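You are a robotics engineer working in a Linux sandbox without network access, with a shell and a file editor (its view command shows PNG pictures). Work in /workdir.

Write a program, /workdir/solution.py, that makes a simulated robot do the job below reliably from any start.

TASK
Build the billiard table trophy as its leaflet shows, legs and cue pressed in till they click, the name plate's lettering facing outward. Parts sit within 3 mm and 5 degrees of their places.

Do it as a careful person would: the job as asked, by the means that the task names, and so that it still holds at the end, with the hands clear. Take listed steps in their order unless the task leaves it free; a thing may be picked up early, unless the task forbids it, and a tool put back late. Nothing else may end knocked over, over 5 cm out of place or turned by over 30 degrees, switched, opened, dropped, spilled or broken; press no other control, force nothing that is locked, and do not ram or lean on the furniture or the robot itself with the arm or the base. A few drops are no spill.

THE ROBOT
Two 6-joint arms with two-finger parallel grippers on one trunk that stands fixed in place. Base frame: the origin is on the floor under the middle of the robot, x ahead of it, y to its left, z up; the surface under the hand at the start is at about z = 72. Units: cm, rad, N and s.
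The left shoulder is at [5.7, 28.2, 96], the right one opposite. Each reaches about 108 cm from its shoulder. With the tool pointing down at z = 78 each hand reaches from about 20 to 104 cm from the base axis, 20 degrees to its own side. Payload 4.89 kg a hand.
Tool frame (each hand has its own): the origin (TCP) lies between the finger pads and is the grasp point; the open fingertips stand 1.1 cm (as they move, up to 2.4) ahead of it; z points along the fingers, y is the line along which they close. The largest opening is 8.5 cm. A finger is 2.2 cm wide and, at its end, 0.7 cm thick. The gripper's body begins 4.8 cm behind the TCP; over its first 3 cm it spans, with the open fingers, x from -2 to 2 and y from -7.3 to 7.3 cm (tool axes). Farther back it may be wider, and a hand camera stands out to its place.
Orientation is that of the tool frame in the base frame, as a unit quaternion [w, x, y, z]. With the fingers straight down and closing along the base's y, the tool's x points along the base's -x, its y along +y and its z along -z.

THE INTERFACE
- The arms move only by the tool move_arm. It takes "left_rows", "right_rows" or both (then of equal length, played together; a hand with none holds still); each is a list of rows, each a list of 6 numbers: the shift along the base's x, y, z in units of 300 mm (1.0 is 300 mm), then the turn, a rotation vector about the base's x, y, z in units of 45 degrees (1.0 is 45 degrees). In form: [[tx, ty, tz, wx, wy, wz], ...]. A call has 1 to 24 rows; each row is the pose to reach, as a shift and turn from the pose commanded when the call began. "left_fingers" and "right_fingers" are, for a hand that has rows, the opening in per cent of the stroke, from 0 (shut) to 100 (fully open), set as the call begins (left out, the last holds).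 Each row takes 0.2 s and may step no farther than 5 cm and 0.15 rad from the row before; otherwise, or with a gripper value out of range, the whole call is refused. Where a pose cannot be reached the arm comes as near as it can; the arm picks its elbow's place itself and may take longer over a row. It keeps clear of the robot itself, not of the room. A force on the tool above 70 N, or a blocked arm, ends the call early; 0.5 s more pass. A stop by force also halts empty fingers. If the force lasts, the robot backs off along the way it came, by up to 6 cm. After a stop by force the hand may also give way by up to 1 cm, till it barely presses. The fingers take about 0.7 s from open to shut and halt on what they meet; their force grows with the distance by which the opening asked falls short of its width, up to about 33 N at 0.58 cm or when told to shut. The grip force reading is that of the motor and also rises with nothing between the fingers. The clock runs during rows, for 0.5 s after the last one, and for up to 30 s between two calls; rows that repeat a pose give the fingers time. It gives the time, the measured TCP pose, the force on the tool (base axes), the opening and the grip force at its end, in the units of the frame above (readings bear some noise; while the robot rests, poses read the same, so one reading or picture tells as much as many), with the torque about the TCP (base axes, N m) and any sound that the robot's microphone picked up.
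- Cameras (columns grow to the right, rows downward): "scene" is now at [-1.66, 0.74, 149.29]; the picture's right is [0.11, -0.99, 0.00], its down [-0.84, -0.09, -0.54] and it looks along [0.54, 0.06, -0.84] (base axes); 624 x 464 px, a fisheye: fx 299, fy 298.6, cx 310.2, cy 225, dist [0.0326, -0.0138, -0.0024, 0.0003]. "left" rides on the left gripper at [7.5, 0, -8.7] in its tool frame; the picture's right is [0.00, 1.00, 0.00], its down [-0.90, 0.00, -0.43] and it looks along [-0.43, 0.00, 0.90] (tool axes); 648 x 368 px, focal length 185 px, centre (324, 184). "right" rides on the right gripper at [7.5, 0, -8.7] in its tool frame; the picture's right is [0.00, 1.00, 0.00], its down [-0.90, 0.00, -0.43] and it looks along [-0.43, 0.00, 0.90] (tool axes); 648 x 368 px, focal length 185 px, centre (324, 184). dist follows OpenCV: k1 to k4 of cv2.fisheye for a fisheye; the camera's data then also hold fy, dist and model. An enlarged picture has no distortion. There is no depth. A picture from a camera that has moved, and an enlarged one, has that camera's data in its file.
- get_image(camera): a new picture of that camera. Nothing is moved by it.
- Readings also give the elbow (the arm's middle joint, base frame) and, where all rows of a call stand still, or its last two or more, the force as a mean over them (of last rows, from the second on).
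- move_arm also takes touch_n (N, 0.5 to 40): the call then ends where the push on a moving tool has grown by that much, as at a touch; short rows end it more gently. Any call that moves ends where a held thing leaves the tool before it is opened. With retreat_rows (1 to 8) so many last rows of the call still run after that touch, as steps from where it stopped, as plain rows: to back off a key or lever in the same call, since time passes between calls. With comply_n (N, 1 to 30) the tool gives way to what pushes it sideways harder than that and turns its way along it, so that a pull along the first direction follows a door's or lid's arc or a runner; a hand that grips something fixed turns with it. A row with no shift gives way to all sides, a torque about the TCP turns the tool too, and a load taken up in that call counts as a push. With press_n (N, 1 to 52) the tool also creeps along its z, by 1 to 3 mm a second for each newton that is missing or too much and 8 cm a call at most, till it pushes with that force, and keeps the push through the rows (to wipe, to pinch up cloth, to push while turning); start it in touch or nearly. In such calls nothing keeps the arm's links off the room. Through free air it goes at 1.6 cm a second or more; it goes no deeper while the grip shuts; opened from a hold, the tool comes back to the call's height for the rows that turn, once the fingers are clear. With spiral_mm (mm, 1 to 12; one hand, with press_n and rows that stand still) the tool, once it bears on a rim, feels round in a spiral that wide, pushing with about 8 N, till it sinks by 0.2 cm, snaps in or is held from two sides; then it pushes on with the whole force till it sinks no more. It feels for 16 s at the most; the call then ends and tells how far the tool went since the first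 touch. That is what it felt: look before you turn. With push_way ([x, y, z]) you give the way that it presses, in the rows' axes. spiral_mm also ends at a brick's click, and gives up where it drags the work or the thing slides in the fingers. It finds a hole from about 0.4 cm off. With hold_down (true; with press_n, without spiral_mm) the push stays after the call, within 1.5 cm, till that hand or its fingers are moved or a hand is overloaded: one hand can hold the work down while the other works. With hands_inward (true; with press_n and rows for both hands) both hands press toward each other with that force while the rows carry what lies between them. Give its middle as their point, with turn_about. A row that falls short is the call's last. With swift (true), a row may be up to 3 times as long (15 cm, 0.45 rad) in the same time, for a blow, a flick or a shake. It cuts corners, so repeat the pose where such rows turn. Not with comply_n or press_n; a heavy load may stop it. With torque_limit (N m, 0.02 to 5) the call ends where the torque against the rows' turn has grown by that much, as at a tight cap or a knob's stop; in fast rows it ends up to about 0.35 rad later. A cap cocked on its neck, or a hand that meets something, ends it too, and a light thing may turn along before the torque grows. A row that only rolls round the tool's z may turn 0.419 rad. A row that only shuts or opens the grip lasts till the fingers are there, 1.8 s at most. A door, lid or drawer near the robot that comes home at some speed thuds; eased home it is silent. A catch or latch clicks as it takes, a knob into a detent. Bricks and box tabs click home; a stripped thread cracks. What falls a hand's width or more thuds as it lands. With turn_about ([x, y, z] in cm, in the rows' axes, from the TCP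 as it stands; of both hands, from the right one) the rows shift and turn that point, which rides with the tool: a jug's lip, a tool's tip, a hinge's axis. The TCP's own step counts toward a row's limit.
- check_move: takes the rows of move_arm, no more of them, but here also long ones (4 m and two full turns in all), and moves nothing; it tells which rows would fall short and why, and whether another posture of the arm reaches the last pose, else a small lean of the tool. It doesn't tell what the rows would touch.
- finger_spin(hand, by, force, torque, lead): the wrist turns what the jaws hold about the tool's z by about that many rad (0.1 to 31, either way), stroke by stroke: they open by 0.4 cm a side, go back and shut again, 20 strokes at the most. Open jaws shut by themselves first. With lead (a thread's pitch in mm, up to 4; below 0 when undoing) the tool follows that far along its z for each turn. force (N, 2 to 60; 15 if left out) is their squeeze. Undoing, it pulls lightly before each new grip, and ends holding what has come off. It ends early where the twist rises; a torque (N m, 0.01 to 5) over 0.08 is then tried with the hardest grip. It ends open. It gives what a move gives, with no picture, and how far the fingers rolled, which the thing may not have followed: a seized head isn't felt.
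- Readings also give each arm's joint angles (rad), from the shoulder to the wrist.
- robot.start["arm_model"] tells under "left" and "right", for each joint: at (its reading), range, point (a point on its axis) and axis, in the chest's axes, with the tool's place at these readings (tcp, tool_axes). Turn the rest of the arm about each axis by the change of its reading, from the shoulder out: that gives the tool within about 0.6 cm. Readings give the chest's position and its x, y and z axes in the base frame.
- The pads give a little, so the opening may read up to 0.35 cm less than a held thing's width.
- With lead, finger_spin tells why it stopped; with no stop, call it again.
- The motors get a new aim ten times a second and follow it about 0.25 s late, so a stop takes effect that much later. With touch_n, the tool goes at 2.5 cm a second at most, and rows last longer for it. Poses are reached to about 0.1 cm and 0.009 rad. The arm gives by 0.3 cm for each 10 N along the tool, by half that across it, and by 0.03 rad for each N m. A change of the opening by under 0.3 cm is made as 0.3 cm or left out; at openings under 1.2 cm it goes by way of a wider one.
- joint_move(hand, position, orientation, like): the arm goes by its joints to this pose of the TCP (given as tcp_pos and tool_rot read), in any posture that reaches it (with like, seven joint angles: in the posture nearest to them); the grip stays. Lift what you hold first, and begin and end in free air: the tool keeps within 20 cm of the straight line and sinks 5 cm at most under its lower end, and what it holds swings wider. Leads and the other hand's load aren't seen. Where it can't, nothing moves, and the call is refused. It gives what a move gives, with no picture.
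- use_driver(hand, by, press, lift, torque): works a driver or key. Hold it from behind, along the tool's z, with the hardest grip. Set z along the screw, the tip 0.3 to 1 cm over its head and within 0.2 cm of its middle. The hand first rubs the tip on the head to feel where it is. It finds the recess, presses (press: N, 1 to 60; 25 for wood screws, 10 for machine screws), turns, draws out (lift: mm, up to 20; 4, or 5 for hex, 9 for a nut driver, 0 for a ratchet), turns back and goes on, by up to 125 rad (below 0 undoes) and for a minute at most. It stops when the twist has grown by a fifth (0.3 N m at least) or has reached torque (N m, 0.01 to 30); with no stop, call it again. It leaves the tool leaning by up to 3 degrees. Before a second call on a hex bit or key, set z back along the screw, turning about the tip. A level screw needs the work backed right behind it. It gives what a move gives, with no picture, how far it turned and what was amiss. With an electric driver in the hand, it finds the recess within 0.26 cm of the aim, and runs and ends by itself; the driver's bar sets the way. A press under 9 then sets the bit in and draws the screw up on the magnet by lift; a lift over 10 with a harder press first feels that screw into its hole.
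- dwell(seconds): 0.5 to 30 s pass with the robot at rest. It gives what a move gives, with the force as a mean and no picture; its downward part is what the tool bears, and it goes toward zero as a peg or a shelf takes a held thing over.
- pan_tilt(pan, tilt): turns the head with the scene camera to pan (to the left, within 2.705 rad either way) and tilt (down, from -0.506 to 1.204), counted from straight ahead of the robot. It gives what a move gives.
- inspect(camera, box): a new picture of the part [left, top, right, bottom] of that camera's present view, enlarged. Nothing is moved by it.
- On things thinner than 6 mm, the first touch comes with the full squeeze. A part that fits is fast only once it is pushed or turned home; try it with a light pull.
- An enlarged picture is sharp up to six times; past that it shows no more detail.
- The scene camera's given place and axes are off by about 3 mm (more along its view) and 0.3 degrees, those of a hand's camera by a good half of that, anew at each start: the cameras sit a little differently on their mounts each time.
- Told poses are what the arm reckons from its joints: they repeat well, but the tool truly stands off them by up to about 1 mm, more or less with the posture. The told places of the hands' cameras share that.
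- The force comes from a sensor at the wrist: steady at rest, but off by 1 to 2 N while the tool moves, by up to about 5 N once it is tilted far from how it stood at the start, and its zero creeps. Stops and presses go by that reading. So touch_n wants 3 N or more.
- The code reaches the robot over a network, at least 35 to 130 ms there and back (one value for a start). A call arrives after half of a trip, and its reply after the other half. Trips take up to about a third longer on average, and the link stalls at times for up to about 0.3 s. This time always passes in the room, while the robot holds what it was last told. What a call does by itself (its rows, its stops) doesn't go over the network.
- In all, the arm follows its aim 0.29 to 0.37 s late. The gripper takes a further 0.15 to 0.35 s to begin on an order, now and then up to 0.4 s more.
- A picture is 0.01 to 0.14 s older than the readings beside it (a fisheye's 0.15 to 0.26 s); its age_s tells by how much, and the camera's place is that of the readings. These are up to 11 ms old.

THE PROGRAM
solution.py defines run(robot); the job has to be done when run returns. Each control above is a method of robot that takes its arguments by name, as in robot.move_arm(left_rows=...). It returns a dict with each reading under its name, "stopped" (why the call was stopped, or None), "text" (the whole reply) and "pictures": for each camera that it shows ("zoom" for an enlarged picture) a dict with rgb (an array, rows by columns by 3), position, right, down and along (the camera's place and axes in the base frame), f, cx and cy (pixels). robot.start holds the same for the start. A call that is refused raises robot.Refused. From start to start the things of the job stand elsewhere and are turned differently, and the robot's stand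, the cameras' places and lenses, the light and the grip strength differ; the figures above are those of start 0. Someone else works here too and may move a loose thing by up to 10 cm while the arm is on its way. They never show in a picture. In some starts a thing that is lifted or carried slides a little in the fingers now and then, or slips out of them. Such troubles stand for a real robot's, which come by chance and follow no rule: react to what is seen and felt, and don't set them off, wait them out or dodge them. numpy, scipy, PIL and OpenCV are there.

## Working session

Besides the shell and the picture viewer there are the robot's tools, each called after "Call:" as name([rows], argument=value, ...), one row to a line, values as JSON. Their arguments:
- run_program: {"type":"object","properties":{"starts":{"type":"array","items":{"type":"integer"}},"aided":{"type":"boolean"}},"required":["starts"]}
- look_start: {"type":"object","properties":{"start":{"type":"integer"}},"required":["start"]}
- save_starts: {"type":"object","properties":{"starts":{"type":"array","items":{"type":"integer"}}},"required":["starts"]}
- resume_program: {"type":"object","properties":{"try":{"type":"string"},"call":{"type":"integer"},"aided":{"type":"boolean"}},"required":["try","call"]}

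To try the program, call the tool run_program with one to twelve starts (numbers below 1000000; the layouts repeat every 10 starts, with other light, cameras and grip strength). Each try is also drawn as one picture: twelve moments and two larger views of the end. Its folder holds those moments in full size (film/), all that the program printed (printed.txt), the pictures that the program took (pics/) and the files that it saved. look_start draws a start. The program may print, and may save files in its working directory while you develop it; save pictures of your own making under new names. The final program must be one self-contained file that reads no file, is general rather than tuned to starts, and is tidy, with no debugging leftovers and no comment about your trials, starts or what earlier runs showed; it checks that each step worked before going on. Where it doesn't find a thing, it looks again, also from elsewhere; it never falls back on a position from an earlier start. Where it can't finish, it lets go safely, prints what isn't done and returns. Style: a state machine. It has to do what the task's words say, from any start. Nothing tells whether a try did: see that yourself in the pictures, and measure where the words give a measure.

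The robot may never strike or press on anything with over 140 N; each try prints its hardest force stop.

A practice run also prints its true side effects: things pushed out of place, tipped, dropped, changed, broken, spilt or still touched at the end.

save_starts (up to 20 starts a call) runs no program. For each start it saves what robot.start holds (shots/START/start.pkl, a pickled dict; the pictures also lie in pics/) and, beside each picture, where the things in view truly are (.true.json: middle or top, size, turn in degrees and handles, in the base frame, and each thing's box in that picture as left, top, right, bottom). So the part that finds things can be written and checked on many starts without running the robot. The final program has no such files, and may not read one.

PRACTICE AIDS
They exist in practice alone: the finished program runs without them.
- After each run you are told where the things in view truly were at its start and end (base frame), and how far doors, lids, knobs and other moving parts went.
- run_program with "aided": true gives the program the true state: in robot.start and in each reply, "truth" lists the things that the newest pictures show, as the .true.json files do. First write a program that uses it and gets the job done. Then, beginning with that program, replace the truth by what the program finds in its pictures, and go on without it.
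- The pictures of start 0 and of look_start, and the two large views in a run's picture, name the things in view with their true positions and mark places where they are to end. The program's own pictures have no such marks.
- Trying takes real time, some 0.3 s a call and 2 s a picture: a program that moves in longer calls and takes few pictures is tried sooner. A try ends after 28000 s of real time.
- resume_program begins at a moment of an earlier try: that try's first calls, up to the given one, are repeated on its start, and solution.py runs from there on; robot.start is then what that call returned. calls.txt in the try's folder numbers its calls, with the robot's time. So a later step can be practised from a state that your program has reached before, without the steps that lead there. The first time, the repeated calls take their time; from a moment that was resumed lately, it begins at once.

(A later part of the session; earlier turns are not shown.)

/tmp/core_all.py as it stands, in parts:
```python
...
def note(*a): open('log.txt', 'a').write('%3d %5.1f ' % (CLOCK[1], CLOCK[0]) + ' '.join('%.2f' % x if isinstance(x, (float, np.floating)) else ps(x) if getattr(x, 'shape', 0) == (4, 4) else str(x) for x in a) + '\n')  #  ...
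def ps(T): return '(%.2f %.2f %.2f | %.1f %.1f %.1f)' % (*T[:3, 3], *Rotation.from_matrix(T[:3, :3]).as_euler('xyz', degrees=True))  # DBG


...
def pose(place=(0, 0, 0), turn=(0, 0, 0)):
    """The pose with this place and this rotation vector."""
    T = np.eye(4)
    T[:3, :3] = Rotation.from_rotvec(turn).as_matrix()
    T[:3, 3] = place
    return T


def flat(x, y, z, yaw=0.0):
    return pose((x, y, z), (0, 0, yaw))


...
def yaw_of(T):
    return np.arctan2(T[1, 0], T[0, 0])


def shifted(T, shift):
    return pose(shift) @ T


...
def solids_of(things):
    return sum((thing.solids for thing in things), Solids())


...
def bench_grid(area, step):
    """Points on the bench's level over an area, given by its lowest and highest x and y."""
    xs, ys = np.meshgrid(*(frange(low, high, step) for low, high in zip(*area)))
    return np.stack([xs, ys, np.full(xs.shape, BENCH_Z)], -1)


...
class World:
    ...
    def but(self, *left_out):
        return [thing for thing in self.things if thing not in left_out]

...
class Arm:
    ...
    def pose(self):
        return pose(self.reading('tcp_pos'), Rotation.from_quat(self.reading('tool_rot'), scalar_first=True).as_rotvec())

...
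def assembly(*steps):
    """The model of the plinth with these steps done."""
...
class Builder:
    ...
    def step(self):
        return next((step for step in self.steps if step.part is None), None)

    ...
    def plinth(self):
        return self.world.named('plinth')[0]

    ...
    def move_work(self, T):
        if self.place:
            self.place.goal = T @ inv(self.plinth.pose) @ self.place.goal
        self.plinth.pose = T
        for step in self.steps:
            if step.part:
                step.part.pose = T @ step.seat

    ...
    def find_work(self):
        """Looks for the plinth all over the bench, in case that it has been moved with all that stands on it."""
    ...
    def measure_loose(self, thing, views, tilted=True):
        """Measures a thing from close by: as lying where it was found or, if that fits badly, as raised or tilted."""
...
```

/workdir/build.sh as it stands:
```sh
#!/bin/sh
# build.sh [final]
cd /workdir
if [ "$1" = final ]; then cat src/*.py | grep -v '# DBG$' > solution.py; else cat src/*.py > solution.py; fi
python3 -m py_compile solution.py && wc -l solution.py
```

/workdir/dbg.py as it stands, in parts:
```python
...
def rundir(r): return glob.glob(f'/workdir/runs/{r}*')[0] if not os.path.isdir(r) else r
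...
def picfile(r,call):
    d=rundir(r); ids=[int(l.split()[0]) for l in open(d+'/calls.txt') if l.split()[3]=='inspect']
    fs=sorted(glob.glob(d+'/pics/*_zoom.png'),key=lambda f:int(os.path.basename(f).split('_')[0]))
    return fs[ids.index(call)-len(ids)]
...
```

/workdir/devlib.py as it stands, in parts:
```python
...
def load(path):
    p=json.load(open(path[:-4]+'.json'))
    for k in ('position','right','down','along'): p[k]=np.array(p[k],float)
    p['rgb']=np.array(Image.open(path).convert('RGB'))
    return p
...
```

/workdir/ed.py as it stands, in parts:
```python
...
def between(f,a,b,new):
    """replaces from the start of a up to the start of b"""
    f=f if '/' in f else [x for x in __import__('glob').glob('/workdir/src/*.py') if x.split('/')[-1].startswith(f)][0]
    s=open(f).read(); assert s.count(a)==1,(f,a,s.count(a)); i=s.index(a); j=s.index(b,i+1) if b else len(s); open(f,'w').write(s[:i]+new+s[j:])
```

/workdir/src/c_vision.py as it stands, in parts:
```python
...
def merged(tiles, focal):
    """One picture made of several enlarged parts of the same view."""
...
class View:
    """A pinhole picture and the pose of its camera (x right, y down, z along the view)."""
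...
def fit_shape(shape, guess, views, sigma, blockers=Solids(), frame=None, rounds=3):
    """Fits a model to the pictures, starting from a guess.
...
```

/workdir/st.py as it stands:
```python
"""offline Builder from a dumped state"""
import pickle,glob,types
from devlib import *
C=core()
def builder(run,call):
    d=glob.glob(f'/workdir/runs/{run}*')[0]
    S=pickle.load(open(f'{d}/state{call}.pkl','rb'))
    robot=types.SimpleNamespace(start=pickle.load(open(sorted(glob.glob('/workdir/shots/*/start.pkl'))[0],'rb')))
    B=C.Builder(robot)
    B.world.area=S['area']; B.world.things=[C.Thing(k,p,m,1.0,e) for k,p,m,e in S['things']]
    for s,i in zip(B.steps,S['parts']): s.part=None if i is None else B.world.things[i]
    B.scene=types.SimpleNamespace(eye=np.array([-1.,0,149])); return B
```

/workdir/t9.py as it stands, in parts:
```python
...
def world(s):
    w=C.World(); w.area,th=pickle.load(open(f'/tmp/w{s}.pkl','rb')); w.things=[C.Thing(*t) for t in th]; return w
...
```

```bash
cd /workdir && cat src/d_find.py src/e_world.py
```

```text
# ---------------------------------------------------------------------------- finding things

@dataclass(eq=False)
class Thing:
    kind: str
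    pose: np.ndarray
    merit: float = 0.0
    seen: float = 0.0
    exact: bool = False         # measured from close by
    doubted: bool = False       # it may lie otherwise than it seems, and wants another look
    hemmed: bool = False        # no grip has room to spare, so one that may brush a neighbour is tried

    @property
    def shape(self):
        return SHAPES[self.kind]

    @property
    def solids(self):
        return self.shape.solids.at(self.pose)

    @property
    def middle(self):
        return carry(self.pose, self.shape.middle)

    @property
    def points(self):
        return carry(self.pose, self.shape.points)

    @property
    def toppled(self):
        """Whether it has to be turned over before it can be put in."""
        return self.kind in ONE_WAY_UP and self.pose[2, 2] < 0.7


def solids_of(things):
    return sum((thing.solids for thing in things), Solids())


def resting(kind, turn=(0, 0, 0)):
    """The pose of a thing turned so, with its middle over the origin and its lowest point on z = 0."""
    T = pose(turn=turn) @ pose(-SHAPES[kind].middle)
    return shifted(T, -carry(T, SHAPES[kind].points)[:, 2].min() * Z)


@lru_cache(maxsize=None)
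def probes(kind, sight):
    """Points that must show a model's colours, and pairs of points that lie across its outline."""
    shape, rng = SHAPES[kind], np.random.default_rng(0)
    eye = shape.middle + 1e5 * unit(sight)
    facing, colours = shape.skin[:, 3:6] @ unit(sight), shape.skin[:, 6].astype(int)
    shown = (facing > 0.25) & ~shape.solids.hide(shape.skin[:, :3] + 0.15 * shape.skin[:, 3:6], eye)
    share = shown * facing / np.sqrt(np.bincount(colours, shown)[colours] + 1) + 1e-9
    skin = shape.skin[rng.choice(len(share), 64, p=share / share.sum())]
    rim = shape.outline(eye)
    across = unit(np.cross(rim[:, 3:6], sight))
    across *= np.sign(dot(across, rim[:, 6:9]))[:, None] * grid_step(kind)
    outside = ~shape.solids.hide(rim[:, :3] + across - 3 * shape.size * unit(sight), eye)
    pick = rng.permutation(np.flatnonzero(outside))[:48]
    return skin[:, :3], skin[:, 6].astype(int), (rim[:, :3] - 0.7 * across)[pick], (rim[:, :3] + across)[pick]


def grid_step(kind):
    return float(np.clip(np.sort(SHAPES[kind].high - SHAPES[kind].low)[1] / 6, 0.4, 1.0))


def bench_grid(area, step):
    """Points on the bench's level over an area, given by its lowest and highest x and y."""
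    xs, ys = np.meshgrid(*(frange(low, high, step) for low, high in zip(*area)))
    return np.stack([xs, ys, np.full(xs.shape, BENCH_Z)], -1)


def bench_area(view):
    """The part of the bench that the arms reach, from its front and right edges on."""
    points = bench_grid(REACHED_AREA, 1.0)
    bare = cv2.morphologyEx((view.match(points, BENCH) > 0.7).astype(np.uint8), cv2.MORPH_OPEN, np.ones((5, 5)))
    labels = cv2.connectedComponents(bare)[1]
    top = points[labels == 1 + np.bincount(labels.ravel(), minlength=2)[1:].argmax()]
    return np.array([top[:, :2].min(0), REACHED_AREA[1]]) if len(top) > 300 else REACHED_AREA


def proposals(kind, rest, view, area, blockers, count):
    """The poses on the bench within the area where the colours suit the model best."""
    shape, step = SHAPES[kind], grid_step(kind)
    seeds = bench_grid(area, step)
    main = np.bincount(shape.skin[:, 6].astype(int))[:MAPLE].argmax()
    hits = view.match(seeds + carry(rest, shape.middle), main).astype(np.float32)
    seeds = seeds[cv2.dilate(hits, np.ones((3, 3)), iterations=1 + (kind == 'cue')) > 0.45]
    middles = seeds + carry(rest, shape.middle)
    seeds = seeds[~blockers.hide(middles + 3 * (view.eye - middles) / (view.eye - middles)[:, 2:], view.eye)]
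    extent = np.linalg.norm(carry(rest, shape.points)[:, :2], axis=1).max()
    swing = 0.3 if kind in FACING_THE_ROBOT else np.pi
    yaws = [0.0] if extent < 2 else frange(-swing, swing, min(0.25, 1.5 * step / extent))[1:] - np.pi / 2
    patches = np.rint(3 * unit(view.eye - seeds)[:, :2]) @ [1, 10]
    found = [np.zeros((0, 5))]
    for patch in np.unique(patches):
        places = seeds[patches == patch]
        toward = unit(view.eye - places.mean(0))
        for yaw in yaws:
            T = flat(0, 0, 0, yaw) @ rest
            skin, colours, inner, outer = probes(kind, tuple(np.rint(3 * toward @ T[:3, :3])))
            skin, inner, outer = carry(T, skin), carry(T, inner), carry(T, outer)
            at = places[view.match(places[:, None] + skin[:12], colours[:12]).mean(1) > 0.35][:, None]
            score = view.match(at + skin, colours).mean(1) * view.contrast(at + inner, at + outer).mean(1)
            found.append(np.column_stack([score, at[:, 0], np.full(len(at), yaw)])[score > 0.15])
    found, best = np.vstack(found), []
    while len(found) and len(best) < count:
        _, x, y, z, yaw = found[found[:, 0].argmax()]
        best.append(flat(x, y, z, yaw) @ rest)
        apart = np.hypot(found[:, 1] - x, found[:, 2] - y) > max(1.3, 0.35 * extent)
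        found = found[apart | (np.cos(found[:, 4] - yaw) < 0.93)]
    return best


def support_level(thing, others):
    """The height of the highest flat top under the thing's middle."""
    level = BENCH_Z
    for other in others:
        if other.kind in SUPPORTS and other is not thing:
            x, y, _ = carry(inv(other.pose), thing.middle)
            if abs(x) < other.shape.high[0] + 0.1 and abs(y) < other.shape.high[1] + 0.1:
                level = max(level, other.pose[2, 3] + other.shape.high[2])
    return level


def ball_at_rest(ball, eye, obstacles):
    """The ball's pose, moved along the line of sight to the level at which it neither floats nor sinks in."""
    toward = eye - ball.middle
    levels = BENCH_Z + ball.shape.radius + np.array([0] + [SHAPES[kind].high[2] for kind in SUPPORTS])
    places = ball.middle + np.outer(np.append(0, levels - ball.middle[2]) / toward[2], toward)
    misfits = np.abs(obstacles.distances(places).min(0) - ball.shape.radius)
    return ball.pose if misfits[0] < 0.35 else pose(places[misfits.argmin()])


def judged(kind, guess, views, sigma, others, frame=None):
    """The model fitted from this guess, with a merit for its edges and colours.

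    A frame is given for a held part, whose colours count less in the shade of the hand.
    """
    shape = SHAPES[kind]
    blockers = solids_of(others)
    blockers = blockers.only(blockers.distances(np.linspace(carry(guess, shape.middle), views[0].eye, 25)).min(1) < shape.size + 3)
    fit = fit_shape(shape, guess, views, sigma, blockers, frame)
    thing, matches, shares = Thing(kind, fit.pose), [], []
    for view in views:
        skin, colours = probes(kind, tuple(np.rint(3 * unit(view.eye - thing.middle) @ fit.pose[:3, :3])))[:2]
        skin = carry(fit.pose, skin)
        shown = view.shows(view.project(skin)) & ~(blockers + view.blockers).hide(skin + 0.2 * unit(view.eye - skin), view.eye)
        matches += list(view.match(skin[shown], colours[shown]))
        shares.append(shown.mean())
    thing.seen = min(fit.seen, 1.2 * max(shares))
    if len(matches) > 5:
        colours = np.mean(matches) if frame is None else 0.5 + 0.5 * np.mean(matches)
        thing.merit = fit.quality ** 1.5 * colours * min(1.0, 0.2 + 1.5 * thing.seen)
    return thing


def lies_along(thing, leans):
    """Poses with the thing's long axis much as it is, either end ahead and in each way that the kind may lie."""
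    x, y, z = thing.pose[:3, thing.shape.long]
    for lean, end, turn in product(leans, (0, np.pi), LIES.get(thing.kind, [UPRIGHT])):
        ahead, left, _ = pose(turn=turn)[:3, thing.shape.long]
        lying = flat(0, 0, 0, end - np.arctan2(left, ahead)) @ pose(turn=turn) @ pose(-thing.shape.middle)
        yield flat(*thing.middle, np.arctan2(y, x)) @ pose(turn=(0, lean - np.arctan2(z, np.hypot(x, y)), 0)) @ lying


def studied(thing, views, others):
    """The thing as views from several sides show it, whichever way up it lies and however it leans."""
    def best_of(guesses, slack):
        sigma = slack * np.array([1, 1, 1, 0.12, 0.12, 0.08])
        return max((judged(thing.kind, guess, views, sigma, others) for guess in guesses), key=lambda fit: fit.merit)

    found = best_of([thing.pose, *lies_along(thing, (0, -0.35, 0.35))], 0.9)
    found = best_of([found.pose, *lies_along(found, [0])], 0.6)
    found = best_of([shifted(found.pose, way * found.pose[:3, thing.shape.long]) for way in frange(-3.6, 3.6, 0.9)], 0.4)
    plain = best_of([thing.pose], 0.3)
    note('  studied', plain.merit, found.merit)  # DBG
    found = found if found.merit > 1.1 * plain.merit else plain
    rested = judged(thing.kind, settled(found, views[0].eye, others).pose, views, [0.3, 0.3, 0.02, 0.003, 0.003, 0.03], others)
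    note('  rested', rested.pose, rested.merit)  # DBG
    return rested if rested.merit > 0.8 * found.merit and thing.kind not in BALLS else found


def lettering(view, T, heights):
    """Whether the face that the plate turns to the camera has dark marks between these heights."""
    x, z = np.meshgrid(frange(-3, 3, 0.04), frange(*heights, 0.04))
    y = np.full(x.shape, 0.16 * np.sign(carry(inv(T), view.eye)[1]))
    face = view.sample(view.image[..., 0], view.project(carry(T, np.stack([x, y, z], -1))))
    dark = np.mean(face < 0.85 * cv2.morphologyEx(face, cv2.MORPH_CLOSE, np.ones((1, 11))))
    note('  lettering', heights, dark)  # DBG
    return dark > 0.05


def read_plate(view, T):
    """The plate's pose, turned so that the lettering is where the model has it: on the upper part of its -y face."""
    upper = lettering(view, T, (2.5, 3.5))
    lower = not upper and T[2, 2] < 0.98 and lettering(view, T, (0.3, 1.3))
    if lower:
        T = T @ pose(SHAPES['plate'].high[2] * Z, np.pi * Y)
    return T if (upper or lower) == (carry(inv(T), view.eye)[1] < 0) else T @ flat(0, 0, 0, np.pi)


def overlaps(thing, others):
    """Whether the thing would be in a place where another one is."""
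    if thing.kind == 'leaflet' and any(o.kind == thing.kind and np.linalg.norm(o.middle - thing.middle) < 35 for o in others):
        return True
    near = solids_of(other for other in others if other is not thing).near(thing.middle, thing.shape.size)
    if not len(near.kinds):
        return False
    core = thing.middle + 0.5 * (thing.points - thing.middle)
    return np.mean(near.distances(core).min(0) < -0.05) > 0.1 or np.mean(near.distances(thing.points).min(0) < -0.5) > 0.05


def settled(thing, eye, others):
    """The thing as it lies on what is under it, seen in the same direction from the eye."""
    under = solids_of(others).near(thing.middle, thing.shape.size + 3)
    levels = frange(BENCH_Z, thing.middle[2] + 4, 0.12)
    for _ in range(3):
        points, middle = thing.points[::len(thing.points) // 150 + 1], thing.middle
        columns = (points * [1, 1, 0])[:, None] + (levels - 0.2)[:, None] * Z
        inside = under.distances(columns.reshape(-1, 3)).min(0, initial=1).reshape(len(points), -1) < -0.19
        floor = np.where(inside, levels, BENCH_Z).max(1)
        x, y, _ = (points - middle).T
        rises = np.column_stack([np.ones(len(x)), y, -x])
        lift, *tilt = linprog([1, 0, 0], -rises, points[:, 2] - floor, bounds=[(None, None), both(0.3), both(0.3)]).x
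        toward = eye - middle
        thing = Thing(thing.kind, pose(middle + toward * lift / toward[2], (*tilt, 0)) @ pose(-middle) @ thing.pose)
    return thing


def search(kind, view, area, others, count, fallen):
    """Things of this kind on the bench or on a flat top; with fallen, also turned over or propped on others."""
    tops = sorted({BENCH_Z} | {round(o.points[:, 2].max(), 1) for o in others if o.kind in SUPPORTS})
    tall = solids_of(other for other in others if other.shape.size > 10) + view.blockers
    small = solids_of(other for other in others if other.kind not in SUPPORTS)
    size, lies = SHAPES[kind].size, LIES.get(kind, [UPRIGHT])
    sigma = np.array([1.3, 1.3, 0, 0, 0, 1.5 / size]) * grid_step(kind) + [0, 0, 0.05, 0.003, 0.003, 0]
    bases = [BENCH_Z] + [top for top in tops[-1:] if fallen and top > BENCH_Z + 5]
    found = []
    for base, turn in product(bases, lies if fallen else lies[:1]):
        for guess in proposals(kind, raised(resting(kind, turn), base - BENCH_Z), view, area, tall, count):
            thing = Thing(kind, guess)
            toward = view.eye - thing.middle
            for top in [top for top in tops if abs(top - base) < 3] if size < 10 else [base]:
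                level = Thing(kind, shifted(guess, toward * (top - base) / toward[2]))
                if abs(support_level(level, others) - top) < 0.3 and not overlaps(level, others):
                    found.append(judged(kind, level.pose, [view], sigma, others))
            if fallen and kind not in BALLS and np.mean(small.distances(thing.points).min(0, initial=1) < 0.4) < 0.5:
                propped = settled(thing, view.eye, others)
                if 0.25 < propped.middle[2] - thing.middle[2] < max(3.5, 0.6 * size):
                    found.append(judged(kind, propped.pose, [view], sigma + [0, 0, 0.25, 0.06, 0.06, 0], others))
    return found


SUPPORTS = ('plinth', 'holder', 'middle slate', 'end slate', 'bar')
FACING_THE_ROBOT = ('leaflet', 'abacus')
REACHED_AREA = np.array([(15.0, -65.0), (114.0, 80.0)])


# ---------------------------------------------------------------------------- what stands where

UPRIGHT = (0, 0, 0)
ROLLS = [(roll, 0, 0) for roll in deg([0, 90, -90, 180])]
LIES = {
    # how a kind may lie; the first way is the usual one
    'leg': [(0, deg(89), 0)],
    'cue': [(0, deg(92), 0)],
    'plate': [ROLLS[2], UPRIGHT],
    'beam': ROLLS[:2],
    'short rail': ROLLS,
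    'long rail': ROLLS,
}
STOCK = [
    # groups of kinds that look alike: how many there are of each, and the least merit to believe in one
    {'plinth': (1, 0.35)},
    {'holder': (1, 0.35)},
    {'leaflet': (2, 0.12)},
    {'score board': (1, 0.18)},
    {'bar': (1, 0.3)},
    {'abacus': (1, 0.2)},
    {'middle slate': (1, 0.35), 'end slate': (2, 0.35)},
    {'beam': (2, 0.4)},
    {'long rail': (2, 0.4)},
    {'short rail': (2, 0.4)},
    {'leg': (4, 0.4)},
    {'cue': (1, 0.4)},
    {'plate': (1, 0.5)},
    {'white ball': (1, 0.45), 'red ball': (1, 0.5), 'yellow ball': (1, 0.55),
     'white bead': (2, 0.55), 'red bead': (2, 0.55), 'yellow bead': (2, 0.55), 'nut': (3, 0.55)},
]
LEAST_MERIT = {kind: least for group in STOCK for kind, (_, least) in group.items()}
IN_HOLDER = {
    'leg': [flat(x, y, 0.6) for x, y in HOLDER_LEG_HOLES],
    'cue': [flat(-5, 11.9, 0.6)],
    'plate': [flat(1.15, 7, 0.4)],
    **{kind: [flat(x, y, HOLDER_TOP + 0.85) for x, y in HOLDER_BALL_HOLES] for kind in BALLS},
}


class World:
    """The things found so far."""

    def __init__(self):
        self.things = []
        self.refuted = []
        self.area = REACHED_AREA

    def named(self, *kinds):
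        return [thing for thing in self.things if thing.kind in kinds]

    def but(self, *left_out):
        return [thing for thing in self.things if thing not in left_out]

    def obstacles(self, *left_out):
        """All that is in the way, with the bench and the billiard table at its right."""
        edge = self.area[0, 1] - 1
        fixed = Solids([pose((90, 0, BENCH_Z - 10)), pose((130, edge - 40, BENCH_Z - 1))], [(80, 150, 10), (80, 40, 10)], [BOX] * 2)
        return fixed + solids_of(self.but(*left_out))

    def sweep(self, eye):
        """Spots that cover the bench; first those with the most that is hidden from the eye."""
        corners, solids = [self.area[0] + 10, (98, 58)], solids_of(self.things)
        points = bench_grid(corners, 2.0).reshape(-1, 3) + Z
        hidden = points[solids.hide(points, eye) & (solids.distances(points).min(0, initial=9) > 0.5)]
        spots = bench_grid(corners, 22).reshape(-1, 3)
        return sorted(spots, key=lambda spot: -np.sum(np.abs(hidden - spot).max(1) < 11))

    def forget_moved(self, view, things):
        """Drops those of the things that the view does not show where they were."""
        for thing in things:
            found = judged(thing.kind, thing.pose, [view], [0.3, 0.3, 0.1, 0.01, 0.01, 0.02], self.but(thing))
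            if found.seen > 0.6 and found.merit < (0.55 if thing.shape.size < 10 else 0.3) * thing.merit:
                note('  gone', thing.kind, thing.pose, found.merit)  # DBG
                self.things.remove(thing)

    def discover(self, view, area, only=None, fallen=()):
        """Adds the missing things that the view shows, in the holder or within the area; gives the doubtful ones.

        The kinds named as fallen may lie in any way.
        """
        doubtful = []
        for group in STOCK:
            missing = {kind: count - len(self.named(kind)) for kind, (count, _) in group.items()}
            kinds = [kind for kind in group if missing[kind] > 0]
            if only and not set(kinds) & set(only):
                continue
            seated = [judged(kind, holder.pose @ seat, [view], [0.2, 0.2, 0.05, 0.01, 0.01, 0.01], self.things)
                      for kind, holder in product(kinds, self.named('holder')) for seat in IN_HOLDER.get(kind, [])]
            found = sum((search(kind, view, area, self.things, 4 * missing[kind] + 16, kind in fallen) for kind in kinds), [])
            for thing in sorted(seated + found, key=lambda thing: -thing.merit - 0.15 * (thing in seated)):
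                count, least = group[thing.kind]
                others = self.but(*self.named('holder')) if thing in seated else self.things
                refuted = sum(old.kind == thing.kind and change_between(old.pose, thing.pose) < 2.5 for old in self.refuted)
                if thing.merit > 0.1 and len(self.named(thing.kind)) < count and not overlaps(thing, others):
                    thing.doubted = thing.kind in fallen and thing not in seated
                    sure = thing.merit > least - 0.15 * (thing in seated) - 0.1 * thing.doubted and refuted < (2 if only else 1)
                    (self.things if sure else doubtful).append(thing)
                    if (only or not sure) and (sure or thing.kind in fallen and len(doubtful) < 5): note('  found' if sure else '  doubt', thing.kind, thing.pose, thing.merit)  # DBG
        return doubtful
```

```bash
cd /workdir && cat src/c_vision.py src/h_steps.py
```

```text
# ---------------------------------------------------------------------------- pictures

COLOUR_MODEL = np.array([
    # colour, share, then mean and spread of log(red/green), log(blue/green) and log(green), the bench's being 0
    (BENCH, 0.87, -0.01, 0.01, 0.05, 0.03, 0.05, 0.10),
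    (BENCH, 0.13, 0.08, -0.21, -0.18, 0.04, 0.10, 0.13),
    (BLUE, 0.51, -1.12, 0.77, -0.38, 0.14, 0.05, 0.14),
    (BLUE, 0.25, -0.85, 0.65, -0.33, 0.11, 0.05, 0.12),
    (BLUE, 0.24, -0.58, 0.61, -1.16, 0.30, 0.15, 0.41),
    (WOOD, 0.24, 0.26, -0.19, -0.81, 0.05, 0.14, 0.25),
    (WOOD, 0.21, 0.36, -0.58, -0.99, 0.05, 0.25, 0.25),
    (WOOD, 0.18, 0.45, -1.37, -1.25, 0.05, 0.29, 0.29),
    (WOOD, 0.17, 0.12, 0.04, -0.51, 0.06, 0.09, 0.20),
    (WOOD, 0.12, -0.06, 0.20, -0.09, 0.06, 0.06, 0.19),
    (WOOD, 0.08, 0.52, -0.73, -2.02, 0.09, 0.23, 0.25),
    (BLACK, 0.54, -0.05, 0.15, -0.90, 0.04, 0.06, 0.33),
    (BLACK, 0.36, 0.31, -0.69, -1.97, 0.06, 0.12, 0.24),
    (BLACK, 0.10, 0.17, -0.45, -1.43, 0.06, 0.23, 0.30),
    (BRASS, 0.40, 0.14, -1.29, -0.56, 0.04, 0.37, 0.28),
    (BRASS, 0.29, 0.26, -2.13, -0.51, 0.07, 0.47, 0.21),
    (BRASS, 0.21, 0.05, -0.40, -0.26, 0.05, 0.22, 0.34),
    (BRASS, 0.10, 0.29, -1.00, -1.26, 0.08, 0.48, 0.40),
    (PALE, 0.77, -0.17, 0.25, 0.18, 0.03, 0.05, 0.14),
    (PALE, 0.16, 0.09, -0.23, -0.67, 0.06, 0.20, 0.28),
    (PALE, 0.07, -0.12, 0.16, -0.79, 0.04, 0.07, 0.40),
    (RED, 0.67, 1.61, -0.82, -1.95, 0.39, 0.48, 0.35),
    (RED, 0.33, 0.87, -0.44, -1.09, 0.24, 0.54, 0.34),
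    (IVORY, 0.72, -0.14, 0.20, 0.16, 0.04, 0.06, 0.15),
    (IVORY, 0.28, 0.00, -0.04, -0.30, 0.09, 0.19, 0.24),
    (GREEN, 1.00, -0.70, -0.42, -1.60, 0.15, 0.15, 0.30),
])


def colour_table():
    """For each step of red/green, blue/green and brightness, how likely each colour is."""
    steps = np.stack(np.meshgrid(*[np.arange(n) for n in COLOUR_STEPS], indexing='ij'), -1)
    features = (steps / COLOUR_SCALE + COLOUR_LOW).astype(np.float32)
    table = np.zeros(COLOUR_STEPS + (MAPLE + 1,), np.float32)
    for colour, share, *figures in COLOUR_MODEL:
        off = (features - figures[:3]) / figures[3:]
        table[..., int(colour)] += share ** 0.5 / np.prod(figures[3:]) * (1 + dot(off, off) / 9) ** -4.5
    table[..., WINE] = table[..., [RED, WOOD]].max(-1)          # lacquer looks paler from a low angle
    table[..., MAPLE] = table[..., [BENCH, BRASS]].max(-1)
    return (table / table.max(-1, keepdims=True)) ** 0.4


COLOUR_STEPS, COLOUR_SCALE, COLOUR_LOW = (100, 72, 24), np.array([36, 22, 6.5]), np.array([-1.3, -2.1, -3.0])
COLOUR_TABLE = colour_table()


def bench_colour(rgb):
    """The colour that the bench has in a picture; all other colours are judged against it."""
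    pixels = rgb.reshape(-1, 3) + 4.0
    red, blue = np.log(pixels[:, 0] / pixels[:, 1]), np.log(pixels[:, 2] / pixels[:, 1])
    like = (red > 0.1) & (red < 0.45) & (blue > -0.7) & (blue < -0.15) & (pixels[:, 1] > 90)
    return np.median(pixels[like], axis=0) - 4 if like.sum() > 500 else np.array([185.0, 145.0, 100.0])


def merged(tiles, focal):
    """One picture made of several enlarged parts of the same view."""
    spans = [(np.array([[0, 0], t['rgb'].shape[1::-1]]) - [t['cx'], t['cy']]) * focal / t['f'] for t in tiles]
    low, high = np.floor(np.min(spans, axis=(0, 1))), np.ceil(np.max(spans, axis=(0, 1)))
    size = tuple((high - low).astype(int))
    rgb = np.zeros(size[::-1] + (3,), np.uint8)
    for tile, span in zip(tiles, spans):
        scale = focal / tile['f']
        warp = np.column_stack([scale * np.eye(2), span[0] - low + (scale - 1) / 2])
        cv2.warpAffine(tile['rgb'], warp, size, rgb, cv2.INTER_LINEAR, cv2.BORDER_TRANSPARENT)
    return dict(tiles[0], rgb=rgb, f=focal, cx=-low[0], cy=-low[1])


class View:
    """A pinhole picture and the pose of its camera (x right, y down, z along the view)."""

    def __init__(self, picture, bench, correction=np.eye(4), blockers=Solids()):
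        axes = np.column_stack([picture[name] for name in ('right', 'down', 'along')])
        self.told = pose(picture['position'], Rotation.from_matrix(axes).as_rotvec())
        self.camera = self.told @ correction
        self.focal = picture['f']
        self.centre = np.array([picture['cx'], picture['cy']]) - 0.5
        self.image = cv2.GaussianBlur(picture['rgb'].astype(np.float32), (0, 0), 0.8)
        self.size = np.array(self.image.shape[1::-1])
        self.bench, self.blockers = bench, blockers
        self.id = CLOCK[1]  # DBG

    @cached_property
    def cells(self):
        """Each pixel's row in the table of colours."""
        red, green, blue = cv2.split(np.log(cv2.blur(self.image, (3, 3)) / self.bench.astype(np.float32) + 0.04))
        index = 0
        for feature, low, scale, steps in zip((red - green, blue - green, green), COLOUR_LOW, COLOUR_SCALE, COLOUR_STEPS):
            index = index * steps + np.clip(np.rint((feature - low) * scale), 0, steps - 1).astype(np.int32)
        return index

    def spots(self, pixels):
        return tuple(np.clip(np.rint(pixels[..., k]), 0, self.size[k] - 1).astype(int) for k in (1, 0))

    def match(self, points, colour):
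        """How well the picture shows this colour at these points, from 0 to 1."""
        return self.match_at(self.project(points), colour)

    def match_at(self, pixels, colour):
        return COLOUR_TABLE.reshape(-1, MAPLE + 1)[self.cells[self.spots(pixels)], colour] * self.shows(pixels, 0)

    def contrast(self, points, others):
        step = self.image[self.spots(self.project(points))] - self.image[self.spots(self.project(others))]
        return np.minimum(np.sqrt(dot(step, step)) / 50, 1)

    @property
    def eye(self):
        return self.camera[:3, 3]

    def project(self, points):
        q = (points - self.eye) @ self.camera[:3, :3]
        return self.centre + self.focal * q[..., :2] / np.maximum(q[..., 2:], 0.5)

    def shows(self, pixels, margin=3):
        return np.all((pixels > margin) & (pixels < self.size - 1 - margin), axis=-1)

    def on_level(self, pixel, z):
        ray = self.camera[:3, :3] @ np.append((np.asarray(pixel) - self.centre) / self.focal, 1)
        return self.eye + ray * (z - self.eye[2]) / ray[2]

    def sample(self, image, pixels):
        pixels = pixels.astype(np.float32)
        return cv2.remap(image, pixels[..., 0], pixels[..., 1], cv2.INTER_LINEAR, borderMode=cv2.BORDER_REPLICATE)


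@dataclass
class Fit:
    """A model's fitted pose, the shares of its edges that are found there and in sight, and where they were found."""
    pose: np.ndarray
    quality: float = 0.0
    seen: float = 0.0
    marks: list = field(default_factory=list)


class EdgeSearch:
    """The edges of a model at one pose, and how sharply the pictures change across each of them."""
    STEP = 0.5
    BIAS = 0.5          # px by which blur moves the sharpest edge toward its dark side

    def __init__(self, shape, T, views, blockers, frame, reach):
        parts = [self.gather(shape, T, view, blockers, frame) for view in views]
        self.views, self.parts = views, parts
        self.rates = np.vstack([p['rates'] for p in parts])
        self.weight = np.concatenate([p['weight'] for p in parts])
        self.whole = max(p['whole'] for p in parts)
        self.count = len(self.weight)
        if self.count:
            self.spread = np.linalg.norm(self.rates * reach, axis=1)
            half = int(np.clip(2.5 * np.percentile(self.spread, 90) + 5, 6, 90) / self.STEP)
            self.offsets = np.arange(-half, half + 1) * self.STEP
            profiles = [self.profiles(view, part) for view, part in zip(views, parts) if len(part['weight'])]
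            self.strength, self.lean, self.suited = np.concatenate(profiles, axis=1)

    @staticmethod
    def gather(shape, T, view, blockers, frame):
        eye = carry(inv(T), view.eye)
        rows = shape.outline(eye)
        if not shape.radius:
            rows = rows[~shape.solids.hide(rows[:, :3] + 0.12 * unit(eye - rows[:, :3]), eye)]
        whole = rows[:, 10].sum()
        points = carry(T, rows[:, :3])
        keep = view.shows(view.project(points), 5)
        beside = points + 0.1 * unit(rows[:, 6:9]) @ T[:3, :3].T
        keep[keep] = ~(blockers + view.blockers).hide(beside[keep] + 0.05 * unit(view.eye - points[keep]), view.eye, 0)
        rows, points = rows[keep], points[keep]
        pixels = view.project(points)
        along, outward = (view.project(points + 0.01 * rows[:, k:k + 3] @ T[:3, :3].T) - pixels for k in (3, 6))
        normal = unit(along)[:, ::-1] * [1, -1]
        normal *= np.where(dot(normal, outward) < 0, -1, 1)[:, None]
        pull = np.column_stack([dot(normal, view.project(points + 0.01 * axis) - pixels) * 100 for axis in np.eye(3)])
        rates = np.hstack([pull @ frame[:3, :3], np.cross(points - frame[:3, 3], pull) @ frame[:3, :3]])
        return dict(points=points, pixels=pixels, normal=normal, rates=rates, colour=rows[:, 9].astype(int),
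                    weight=rows[:, 10], plain=rows[:, 10] < 1, whole=whole)

    def profiles(self, view, part):
        normal = part['normal'][:, None]
        line = part['pixels'][:, None] + self.offsets[None, :, None] * normal
        across = normal[..., ::-1] * [1, -1]
        colours = sum(view.sample(view.image, line + k * across) for k in (-1.5, 0, 1.5)) / 3
        change, lean = np.zeros((2,) + line.shape[:2])
        change[:, 2:-2] = np.linalg.norm(colours[:, 4:] - colours[:, :-4], axis=2)
        light = colours.sum(2) + 15
        lean[:, 4:-4] = (light[:, :-8] - light[:, 8:]) / (light[:, :-8] + light[:, 8:])
        own = view.match_at(line, part['colour'][:, None])
        suited = (0.3 + 0.7 * np.roll(own, 6, axis=1)) * (1 - 0.35 * np.roll(own, -6, axis=1))
        return change / (change + 18) * view.shows(line, 1), lean, np.where(part['plain'][:, None], 1, suited)

    def scores(self, steps, slack):
        """How well each of these changes of the pose puts the model's edges on those of the pictures."""
        width = max(1, int(round(slack / self.STEP)))
        table = cv2.blur(maximum_filter1d(self.strength * self.suited, width + 1, axis=1), (width | 1, 1))
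        index = np.rint(steps @ self.rates.T / self.STEP).astype(int) + len(self.offsets) // 2
        return table[np.arange(self.count), np.clip(index, 0, len(self.offsets) - 1)] @ self.weight

    def best_step(self, reach, rng):
        """A search by chance over the changes of pose, narrowed round the best ones."""
        centres, width = np.zeros((1, 6)), 1.0
        spread = np.median(self.spread)
        while True:
            count = 2500 if width == 1 else 800
            steps = np.vstack([centres, centres[rng.integers(len(centres), size=count)]
                               + rng.normal(size=(count, 6)) * reach * width])
            score = self.scores(steps, 0.35 * width * spread) / self.weight.sum()
            score -= 0.004 * np.sum((steps / reach) ** 2, axis=1)
            centres = steps[np.argsort(-score)[:12]]
            if width * spread < 1.5:
                return centres[0]
            width *= 0.45

    def nearest(self, step, window):
        """For each edge, the offset and strength of the best mark near where this step puts it."""
        s, rows = self.strength, np.arange(self.count)
        peak = np.zeros(s.shape, bool)
        peak[:, 1:-1] = (s[:, 1:-1] >= s[:, :-2]) & (s[:, 1:-1] > s[:, 2:])
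        merit = peak * s * np.exp(-0.5 * ((self.offsets - (self.rates @ step)[:, None]) / window) ** 2)
        k = np.clip(merit.argmax(1), 1, s.shape[1] - 2)
        left, middle, right = s[rows, k - 1], s[rows, k], s[rows, k + 1]
        fine = np.clip((left - right) / np.minimum(2 * (left - 2 * middle + right), -1e-9), -0.5, 0.5)
        return self.offsets[k] + fine * self.STEP - self.BIAS * self.lean[rows, k], middle * (merit.max(1) > 0)


def fit_shape(shape, guess, views, sigma, blockers=Solids(), frame=None, rounds=3):
    """Fits a model to the pictures, starting from a guess.

    sigma tells how far off the guess may be, along and about the axes of frame.
    """
    if frame is None:
        frame = pose(carry(guess, shape.middle))
    sigma = np.maximum(sigma, 1e-5)
    rng = np.random.default_rng(0)
    total = np.zeros(6)

    def moved(change):
        return frame @ pose(change[:3], change[3:]) @ inv(frame) @ guess

    for turn in range(rounds):
        reach = sigma * (1, 0.25, 0.0)[min(turn, 2)] + 1e-6
        edges = EdgeSearch(shape, moved(total), views, blockers, frame @ pose(total[:3]), reach)
        if edges.count < 8:
            return Fit(guess)
        step = edges.best_step(reach, rng) if turn < 2 else np.zeros(6)
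        for window in (3.0, 2.0, 1.5, 1.2):
            offsets, strength = edges.nearest(step, window)
            for _ in range(2):
                miss = offsets - edges.rates @ step
                weight = edges.weight * np.clip(strength / 0.6, 0, 1) ** 2 / (1 + (2 * miss / window) ** 2) ** 2
                trust = weight / (0.5 ** 2 * max(1, weight.sum() / 60))
                pull = edges.rates.T * trust
                if shape.radius:        # a ball's outline swells or shrinks with the light, so its size tells little
                    pull -= np.outer(pull.sum(1), trust) / (trust.sum() + 1)
                    miss -= np.clip(np.median(miss), -1.5, 1.5)
                normal = pull @ edges.rates + np.diag(sigma ** -2)
                step = np.linalg.solve(normal, pull @ offsets - total / sigma ** 2)
        total += step
    found = np.clip((strength - 0.2) / 0.25, 0, 1) * np.exp(-0.5 * (miss / 1.3) ** 2)
    marks, first = [], 0
    for part in edges.parts:
        rows = slice(first, first + len(part['weight']))
        marks.append((carry(inv(moved(total - step)), part['points']), part['pixels'] + offsets[rows, None] * part['normal'],
                      part['normal'], weight[rows]))
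        first = rows.stop
    seen = min(1.0, edges.weight.sum() / edges.whole)
    if views[0].focal != 1400: pickle.dump(dict(call=CLOCK[1], views=[(v.id, v.camera, v.bench, vars(v.blockers)) for v in views], kind=next((k for k, s in SHAPES.items() if s is shape), getattr(shape, 'tag', '?')), guess=guess, pose=moved(total), sigma=sigma, frame=frame, blockers=vars(blockers)), open('fits.pkl', 'ab')) if KEEP[0] else 0  # DBG
    return Fit(moved(total), found @ edges.weight / edges.weight.sum(), seen, marks)


def camera_error(views, fits):
    """How a hand's camera truly sits, and the plinth's pose, from the plinth's edges in several views."""
    start = fits[0].pose
    sigma = np.array([0.2] * 3 + [0.004] * 3 + [1, 1, 0.05, 0.002, 0.002, 0.1] + [0.03] * 3 * len(views))
    start = flat(*start[:2, 3], BENCH_Z, yaw_of(start))

    def misses(values):
        error, plinth, drifts = pose(*values[:6].reshape(2, 3)), start @ pose(*values[6:12].reshape(2, 3)), values[12:].reshape(-1, 3)
        rows = [values / sigma]
        for view, fit, drift in zip(views, fits, drifts):
            points, pixels, normals, weights = fit.marks[0]
            view.camera = shifted(view.told, drift) @ error
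            rows.append(dot(view.project(carry(plinth, points)) - pixels, normals) * np.sqrt(60 * weights / weights.sum()) / 0.5)
        return np.concatenate(rows)

    values = least_squares(misses, 0 * sigma, x_scale=sigma).x
    note('  drifts', values[12:], 'cost', np.sum(misses(values) ** 2))  # DBG
    return pose(*values[:6].reshape(2, 3)), start @ pose(*values[6:12].reshape(2, 3))


# ---------------------------------------------------------------------------- the leaflet

@dataclass(eq=False)
class Step:
    """One part of the trophy: its place on the plinth, and how far above that it starts to engage."""
    name: str
    kind: str
    seat: np.ndarray
    entry: float
    marks: tuple = ((0, 0, 0),)     # points of the part that must meet the work
    play: float = 0.15              # how far beside its place the part still finds its way in
    part: Thing = None
    home: bool = False              # it has clicked, or was felt to be all the way down
    failures: int = 0
    states: int = 0                 # how many the machine has gone through for it

    def misfit(self, T, goal):
        """How far the marks of a part at this pose are from their places."""
        return carry(T, self.marks) - carry(goal, self.marks)


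@lru_cache(maxsize=1)
def assembly(*steps):
    """The model of the plinth with these steps done."""
    shape = Shape().add(SHAPES['plinth'], np.eye(4))
    for step in steps:
        if step.kind not in BALLS:
            shape.add(SHAPES[step.kind], step.seat)
    shape.tag = len(steps) - 1  # DBG
    return shape.done()


def leaflet_steps():
    middle, beam_level, slate_level, rail_level = 1.4, 6.6, 8.2, 9.1
    steps = [Step(f'{depth} {side} leg', 'leg', flat(x, y, 1.4), 1.2)
             for (x, y), (depth, side) in zip(LEG_HOLES, product(('rear', 'front'), ('left', 'right')))]
    steps += [Step(f'{name} beam', 'beam', flat(0, y, beam_level), 1.0, ((-6.6, 0, 0), (6.6, 0, 0)))
              for name, y in (('rear', 5.8), ('front', -3.0))]
    steps += [Step(f'{name} slate', 'end slate', flat(x, middle, slate_level, yaw), 2.2, ((2.2, -4.4, 0), (2.2, 4.4, 0)))
              for name, x, yaw in (('left', -6, np.pi), ('right', 6, 0))]
    steps += [Step('middle slate', 'middle slate', flat(0, middle, slate_level), 0.9, ((0, -4.4, 0), (0, 4.4, 0)))]
    steps += [Step(f'{name} rail', 'short rail', flat(x, middle, rail_level, yaw), 1.3, ((-4.4, 0, 0), (4.4, 0, 0)))
              for name, x, yaw in (('left', -8.2, -np.pi / 2), ('right', 8.2, np.pi / 2))]
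    steps += [Step(f'{name} rail', 'long rail', flat(0, y, rail_level, yaw), 0.7, ((-8.2, 0, 0.7), (8.2, 0, 0.7)))
              for name, y, yaw in (('rear', 5.8, np.pi), ('front', -3.0, 0))]
    steps += [Step(kind, kind, flat(x, y, rail_level + 0.85), 0.9) for kind, x, y in zip(BALLS, (-5, 0, 5), (2.8, middle, 0))]
    steps += [Step('cue', 'cue', flat(*CUE_HOLE, 1.4), 1.2)]
    return steps + [Step('name plate', 'plate', flat(0, SLOT_Y, 1.2), 1.4, ((-3, 0, 0), (3, 0, 0)), 0.045)]
```

```bash
cd /workdir && cat ed.py && cat > e14.py <<'EOF'
from ed import *
between('i', "    def find_work(self):", "    def measure_loose(self", '''    def find_work(self):
        """Looks for the work round its place, in case that the plinth has been moved with all that stands on it."""
        shape, blockers = assembly(*[step for step in self.steps if step.part]), solids_of(self.world.but(*self.work))
        spots = bench_grid(self.plinth.pose[:2, 3] + [[-9], [9]], 3.0).reshape(-1, 3)
        fits = [fit_shape(shape, flat(*spot, yaw_of(self.plinth.pose)), [self.scene], [1.5, 1.5, 0.08, 0.003, 0.003, 0.15], blockers)
                for spot in spots]
        found = max(fits, key=lambda fit: fit.quality)
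        note('  plinth', found.pose, sorted(round(f.quality, 2) for f in fits)[::-1])  # DBG
        if found.quality > 0.55:
            self.move_work(found.pose)
        self.plinth.doubted = False

''')
EOF
python e14.py && ./build.sh && cat > t33.py <<'EOF'
"""find_work on recorded later surveys"""
from dbg import *
import st, time
C=st.C
C.note=lambda *a: print('   ',*a[2:])
for r,call,ids in (('023',846,range(851,858)),('023',605,range(610,617))):
  for d,yaw in (((6,-5,0),0),((-8,4,0),0.3),((0,0,0),0)):
    B=st.builder(r,call); S=pickle.load(open(rundir(r)+f'/state{call}.pkl','rb'))
    B.scene=C.View(C.merged([load(picfile(r,i)) for i in ids],1400),S['bench'],S['scene'])
    t=time.time()
    print(C.ps(B.plinth.pose), sum(1 for s in B.steps if s.part)); B.move_work(C.shifted(B.plinth.pose,d)@C.flat(0,0,0,yaw)); B.find_work(); print(C.ps(B.plinth.pose), time.time()-t)
EOF
python t33.py
```

```text
def sub(f,a,b,n=1):
    f=f if '/' in f else [x for x in __import__('glob').glob('/workdir/src/*.py') if x.split('/')[-1].startswith(f)][0]
    s=open(f).read(); assert s.count(a)>=1,(f,a); assert n!=1 or s.count(a)==1,('many',f,a); open(f,'w').write(s.replace(a,b))
def between(f,a,b,new):
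    """replaces from the start of a up to the start of b"""
    f=f if '/' in f else [x for x in __import__('glob').glob('/workdir/src/*.py') if x.split('/')[-1].startswith(f)][0]
    s=open(f).read(); assert s.count(a)==1,(f,a,s.count(a)); i=s.index(a); j=s.index(b,i+1) if b else len(s); open(f,'w').write(s[:i]+new+s[j:])
2448 solution.py
(69.46 10.65 71.98 | -0.3 0.2 -89.3) 16
    [np.float64(0.84), np.float64(0.84), np.float64(0.84), np.float64(0.84), np.float64(0.84), np.float64(0.84), np.float64(0.84), np.float64(0.43), np.float64(0.36), np.float64(0.35), np.float64(0.35), np.float64(0.35), np.float64(0.33), np.float64(0.33), np.float64(0.33), np.float64(0.33), np.float64(0.33), np.float64(0.33), np.float64(0.33), np.float64(0.32), np.float64(0.32), np.float64(0.32), np.float64(0.3), np.float64(0.27), np.float64(0.25), np.float64(0.25), np.float64(0.25), np.float64(0.25), np.float64(0.24), np.float64(0.24), np.float64(0.24), np.float64(0.23), np.float64(0.22), np.float64(0.22), np.float64(0.21), np.float64(0.21), np.float64(0.2), np.float64(0.2), np.float64(0.2), np.float64(0.2), np.float64(0.19), np.float64(0.19), np.float64(0.19), np.float64(0.18), np.float64(0.18), np.float64(0.18), np.float64(0.16), np.float64(0.16), np.float64(0.14)]
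(69.45 10.65 72.08 | 0.1 0.1 -89.2) 14.844907999038696
(69.46 10.65 71.98 | -0.3 0.2 -89.3) 16
    [np.float64(0.84), np.float64(0.84), np.float64(0.84), np.float64(0.84), np.float64(0.44), np.float64(0.43), np.float64(0.43), np.float64(0.34), np.float64(0.34), np.float64(0.34), np.float64(0.33), np.float64(0.28), np.float64(0.24), np.float64(0.23), np.float64(0.23), np.float64(0.23), np.float64(0.23), np.float64(0.22), np.float64(0.22), np.float64(0.21), np.float64(0.2), np.float64(0.2), np.float64(0.2), np.float64(0.19), np.float64(0.18), np.float64(0.18), np.float64(0.18), np.float64(0.17), np.float64(0.17), np.float64(0.17), np.float64(0.17), np.float64(0.16), np.float64(0.15), np.float64(0.15), np.float64(0.15), np.float64(0.15), np.float64(0.14), np.float64(0.14), np.float64(0.14), np.float64(0.14), np.float64(0.14), np.float64(0.13), np.float64(0.13), np.float64(0.12), np.float64(0.12), np.float64(0.12), np.float64(0.11), np.float64(0.11), np.float64(0.1)]
(69.46 10.65 72.08 | 0.1 0.1 -89.2) 14.967606782913208
(69.46 10.65 71.98 | -0.3 0.2 -89.3) 16
    [np.float64(0.84), np.float64(0.84), np.float64(0.84), np.float64(0.84), np.float64(0.84), np.float64(0.84), np.float64(0.84), np.float64(0.84), np.float64(0.84), np.float64(0.35), np.float64(0.34), np.float64(0.34), np.float64(0.34), np.float64(0.34), np.float64(0.34), np.float64(0.34), np.float64(0.34), np.float64(0.34), np.float64(0.34), np.float64(0.33), np.float64(0.32), np.float64(0.32), np.float64(0.3), np.float64(0.3), np.float64(0.29), np.float64(0.29), np.float64(0.29), np.float64(0.29), np.float64(0.28), np.float64(0.28), np.float64(0.27), np.float64(0.26), np.float64(0.26), np.float64(0.25), np.float64(0.25), np.float64(0.24), np.float64(0.23), np.float64(0.23), np.float64(0.23), np.float64(0.22), np.float64(0.22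), np.float64(0.22), np.float64(0.22), np.float64(0.21), np.float64(0.2), np.float64(0.19), np.float64(0.18), np.float64(0.18), np.float64(0.18)]
(69.45 10.65 72.08 | 0.1 0.1 -89.2) 14.722376585006714
(69.45 10.64 71.96 | -0.3 -0.1 -88.9) 12
    [np.float64(0.83), np.float64(0.83), np.float64(0.83), np.float64(0.83), np.float64(0.83), np.float64(0.83), np.float64(0.83), np.float64(0.83), np.float64(0.45), np.float64(0.31), np.float64(0.31), np.float64(0.31), np.float64(0.3), np.float64(0.3), np.float64(0.3), np.float64(0.3), np.float64(0.3), np.float64(0.3), np.float64(0.28), np.float64(0.25), np.float64(0.25), np.float64(0.25), np.float64(0.24), np.float64(0.24), np.float64(0.24), np.float64(0.24), np.float64(0.22), np.float64(0.22), np.float64(0.21), np.float64(0.21), np.float64(0.21), np.float64(0.2), np.float64(0.19), np.float64(0.19), np.float64(0.19), np.float64(0.19), np.float64(0.19), np.float64(0.19), np.float64(0.18), np.float64(0.18), np.float64(0.18), np.float64(0.18), np.float64(0.18), np.float64(0.17), np.float64(0.17), np.float64(0.15), np.float64(0.15), np.float64(0.14), np.float64(0.14)]
(69.47 10.65 72.07 | 0.1 0.0 -89.2) 13.57469129562378
(69.45 10.64 71.96 | -0.3 -0.1 -88.9) 12
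    [np.float64(0.83), np.float64(0.83), np.float64(0.83), np.float64(0.83), np.float64(0.37), np.float64(0.34), np.float64(0.33), np.float64(0.3), np.float64(0.3), np.float64(0.29), np.float64(0.28), np.float64(0.24), np.float64(0.22), np.float64(0.22), np.float64(0.21), np.float64(0.21), np.float64(0.2), np.float64(0.2), np.float64(0.2), np.float64(0.2), np.float64(0.19), np.float64(0.19), np.float64(0.19), np.float64(0.19), np.float64(0.19), np.float64(0.19), np.float64(0.19), np.float64(0.19), np.float64(0.18), np.float64(0.18), np.float64(0.18), np.float64(0.18), np.float64(0.18), np.float64(0.18), np.float64(0.17), np.float64(0.17), np.float64(0.17), np.float64(0.17), np.float64(0.16), np.float64(0.16), np.float64(0.16), np.float64(0.16), np.float64(0.16), np.float64(0.16), np.float64(0.15), np.float64(0.15), np.float64(0.14), np.float64(0.13), np.float64(0.12)]
(69.47 10.65 72.08 | 0.1 0.1 -89.1) 13.776029109954834
(69.45 10.64 71.96 | -0.3 -0.1 -88.9) 12
    [np.float64(0.83), np.float64(0.83), np.float64(0.83), np.float64(0.83), np.float64(0.83), np.float64(0.83), np.float64(0.83), np.float64(0.83), np.float64(0.83), np.float64(0.36), np.float64(0.36), np.float64(0.33), np.float64(0.33), np.float64(0.32), np.float64(0.32), np.float64(0.32), np.float64(0.31), np.float64(0.31), np.float64(0.3), np.float64(0.3), np.float64(0.3), np.float64(0.3), np.float64(0.29), np.float64(0.29), np.float64(0.28), np.float64(0.26), np.float64(0.25), np.float64(0.25), np.float64(0.25), np.float64(0.25), np.float64(0.24), np.float64(0.23), np.float64(0.23), np.float64(0.22), np.float64(0.22), np.float64(0.22), np.float64(0.21), np.float64(0.21), np.float64(0.21), np.float64(0.2), np.float64(0.19), np.float64(0.19), np.float64(0.19), np.float64(0.19), np.float64(0.19), np.float64(0.19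), np.float64(0.17), np.float64(0.17), np.float64(0.16)]
(69.46 10.65 72.08 | 0.1 0.0 -89.2) 13.63899540901184
```

```bash
cd /workdir && cat resume.py && cat faults/shift.py && sed -i "s/note('  plinth', found.pose, sorted(round(f.quality, 2) for f in fits)\[::-1\])/note('  plinth', found.pose, found.quality)/" src/i_build.py && ./build.sh && echo "021_start30 342 2 shift 5 -4 0.2" > resume.txt && ls runs | tail -20
```

```text
import glob,os
_run,_call=open('/workdir/resume.txt').read().split()[:2]
_d=glob.glob('/workdir/runs/%s*'%_run)[0]
_S=pickle.load(open('%s/state%s.pkl'%(_d,_call),'rb'))
_f=_d+'/start.pkl'
if not os.path.exists(_f): _f='/workdir/shots/%s/start.pkl'%_d.split('start')[-1]
robot.start=pickle.load(open(_f,'rb'))
CLOCK[1]=int(_call); B=Builder(robot)
B.world.area=_S['area']
B.world.things=[]
for _k,_p,_m,_e in _S['things']: B.world.things.append(Thing(_k,_p,_m,1.0,_e))
for _s,_i in zip(B.steps,_S['parts']): _s.part=None if _i is None else B.world.things[_i]
for _a,_e in zip(B.rig.arms,_S['errors']): _a.camera_error,_a.calibrated=_e,True
B.scene=__import__("types").SimpleNamespace(eye=np.array([-1.,0,149])); B.scene_error=_S['scene']; B.arm=B.rig.arms[0]; KEEP[0]=1
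B.rig.order('dwell',seconds=0.5)
_args=open('/workdir/resume.txt').read().split()[2:]
if _args:
    _n=B.steps.index(B.step)+int(_args[0]); _choose=B.choose
    B.choose=lambda B=B,_n=_n,_choose=_choose: State.DONE if B.step is not None and B.steps.index(B.step)>=_n else _choose()
if len(_args)>1: exec(open('/workdir/faults/%s.py'%_args[1]).read(),globals(),locals())
B.run(State.CHOOSE)
# practice only: the program believes the work to be elsewhere
B.move_work(shifted(B.plinth.pose,[float(v) for v in _args[2:4]]+[0])@flat(0,0,0,deg(float(_args[4]))))
2448 solution.py
018_start9
019_start7
020_start10
020_start13
020_start14
020_start15
020_start16
020_start17
020_start18
020_start19
021_start20
021_start21
021_start22
021_start23
021_start24
021_start30
022_start21
023_start30
024_start30
025_start30
```

```bash
cd /workdir && echo "021_start30 342 2 shift 5 -4 12" > resume.txt && cat resume.txt
```

```text
021_start30 342 2 shift 5 -4 12
```

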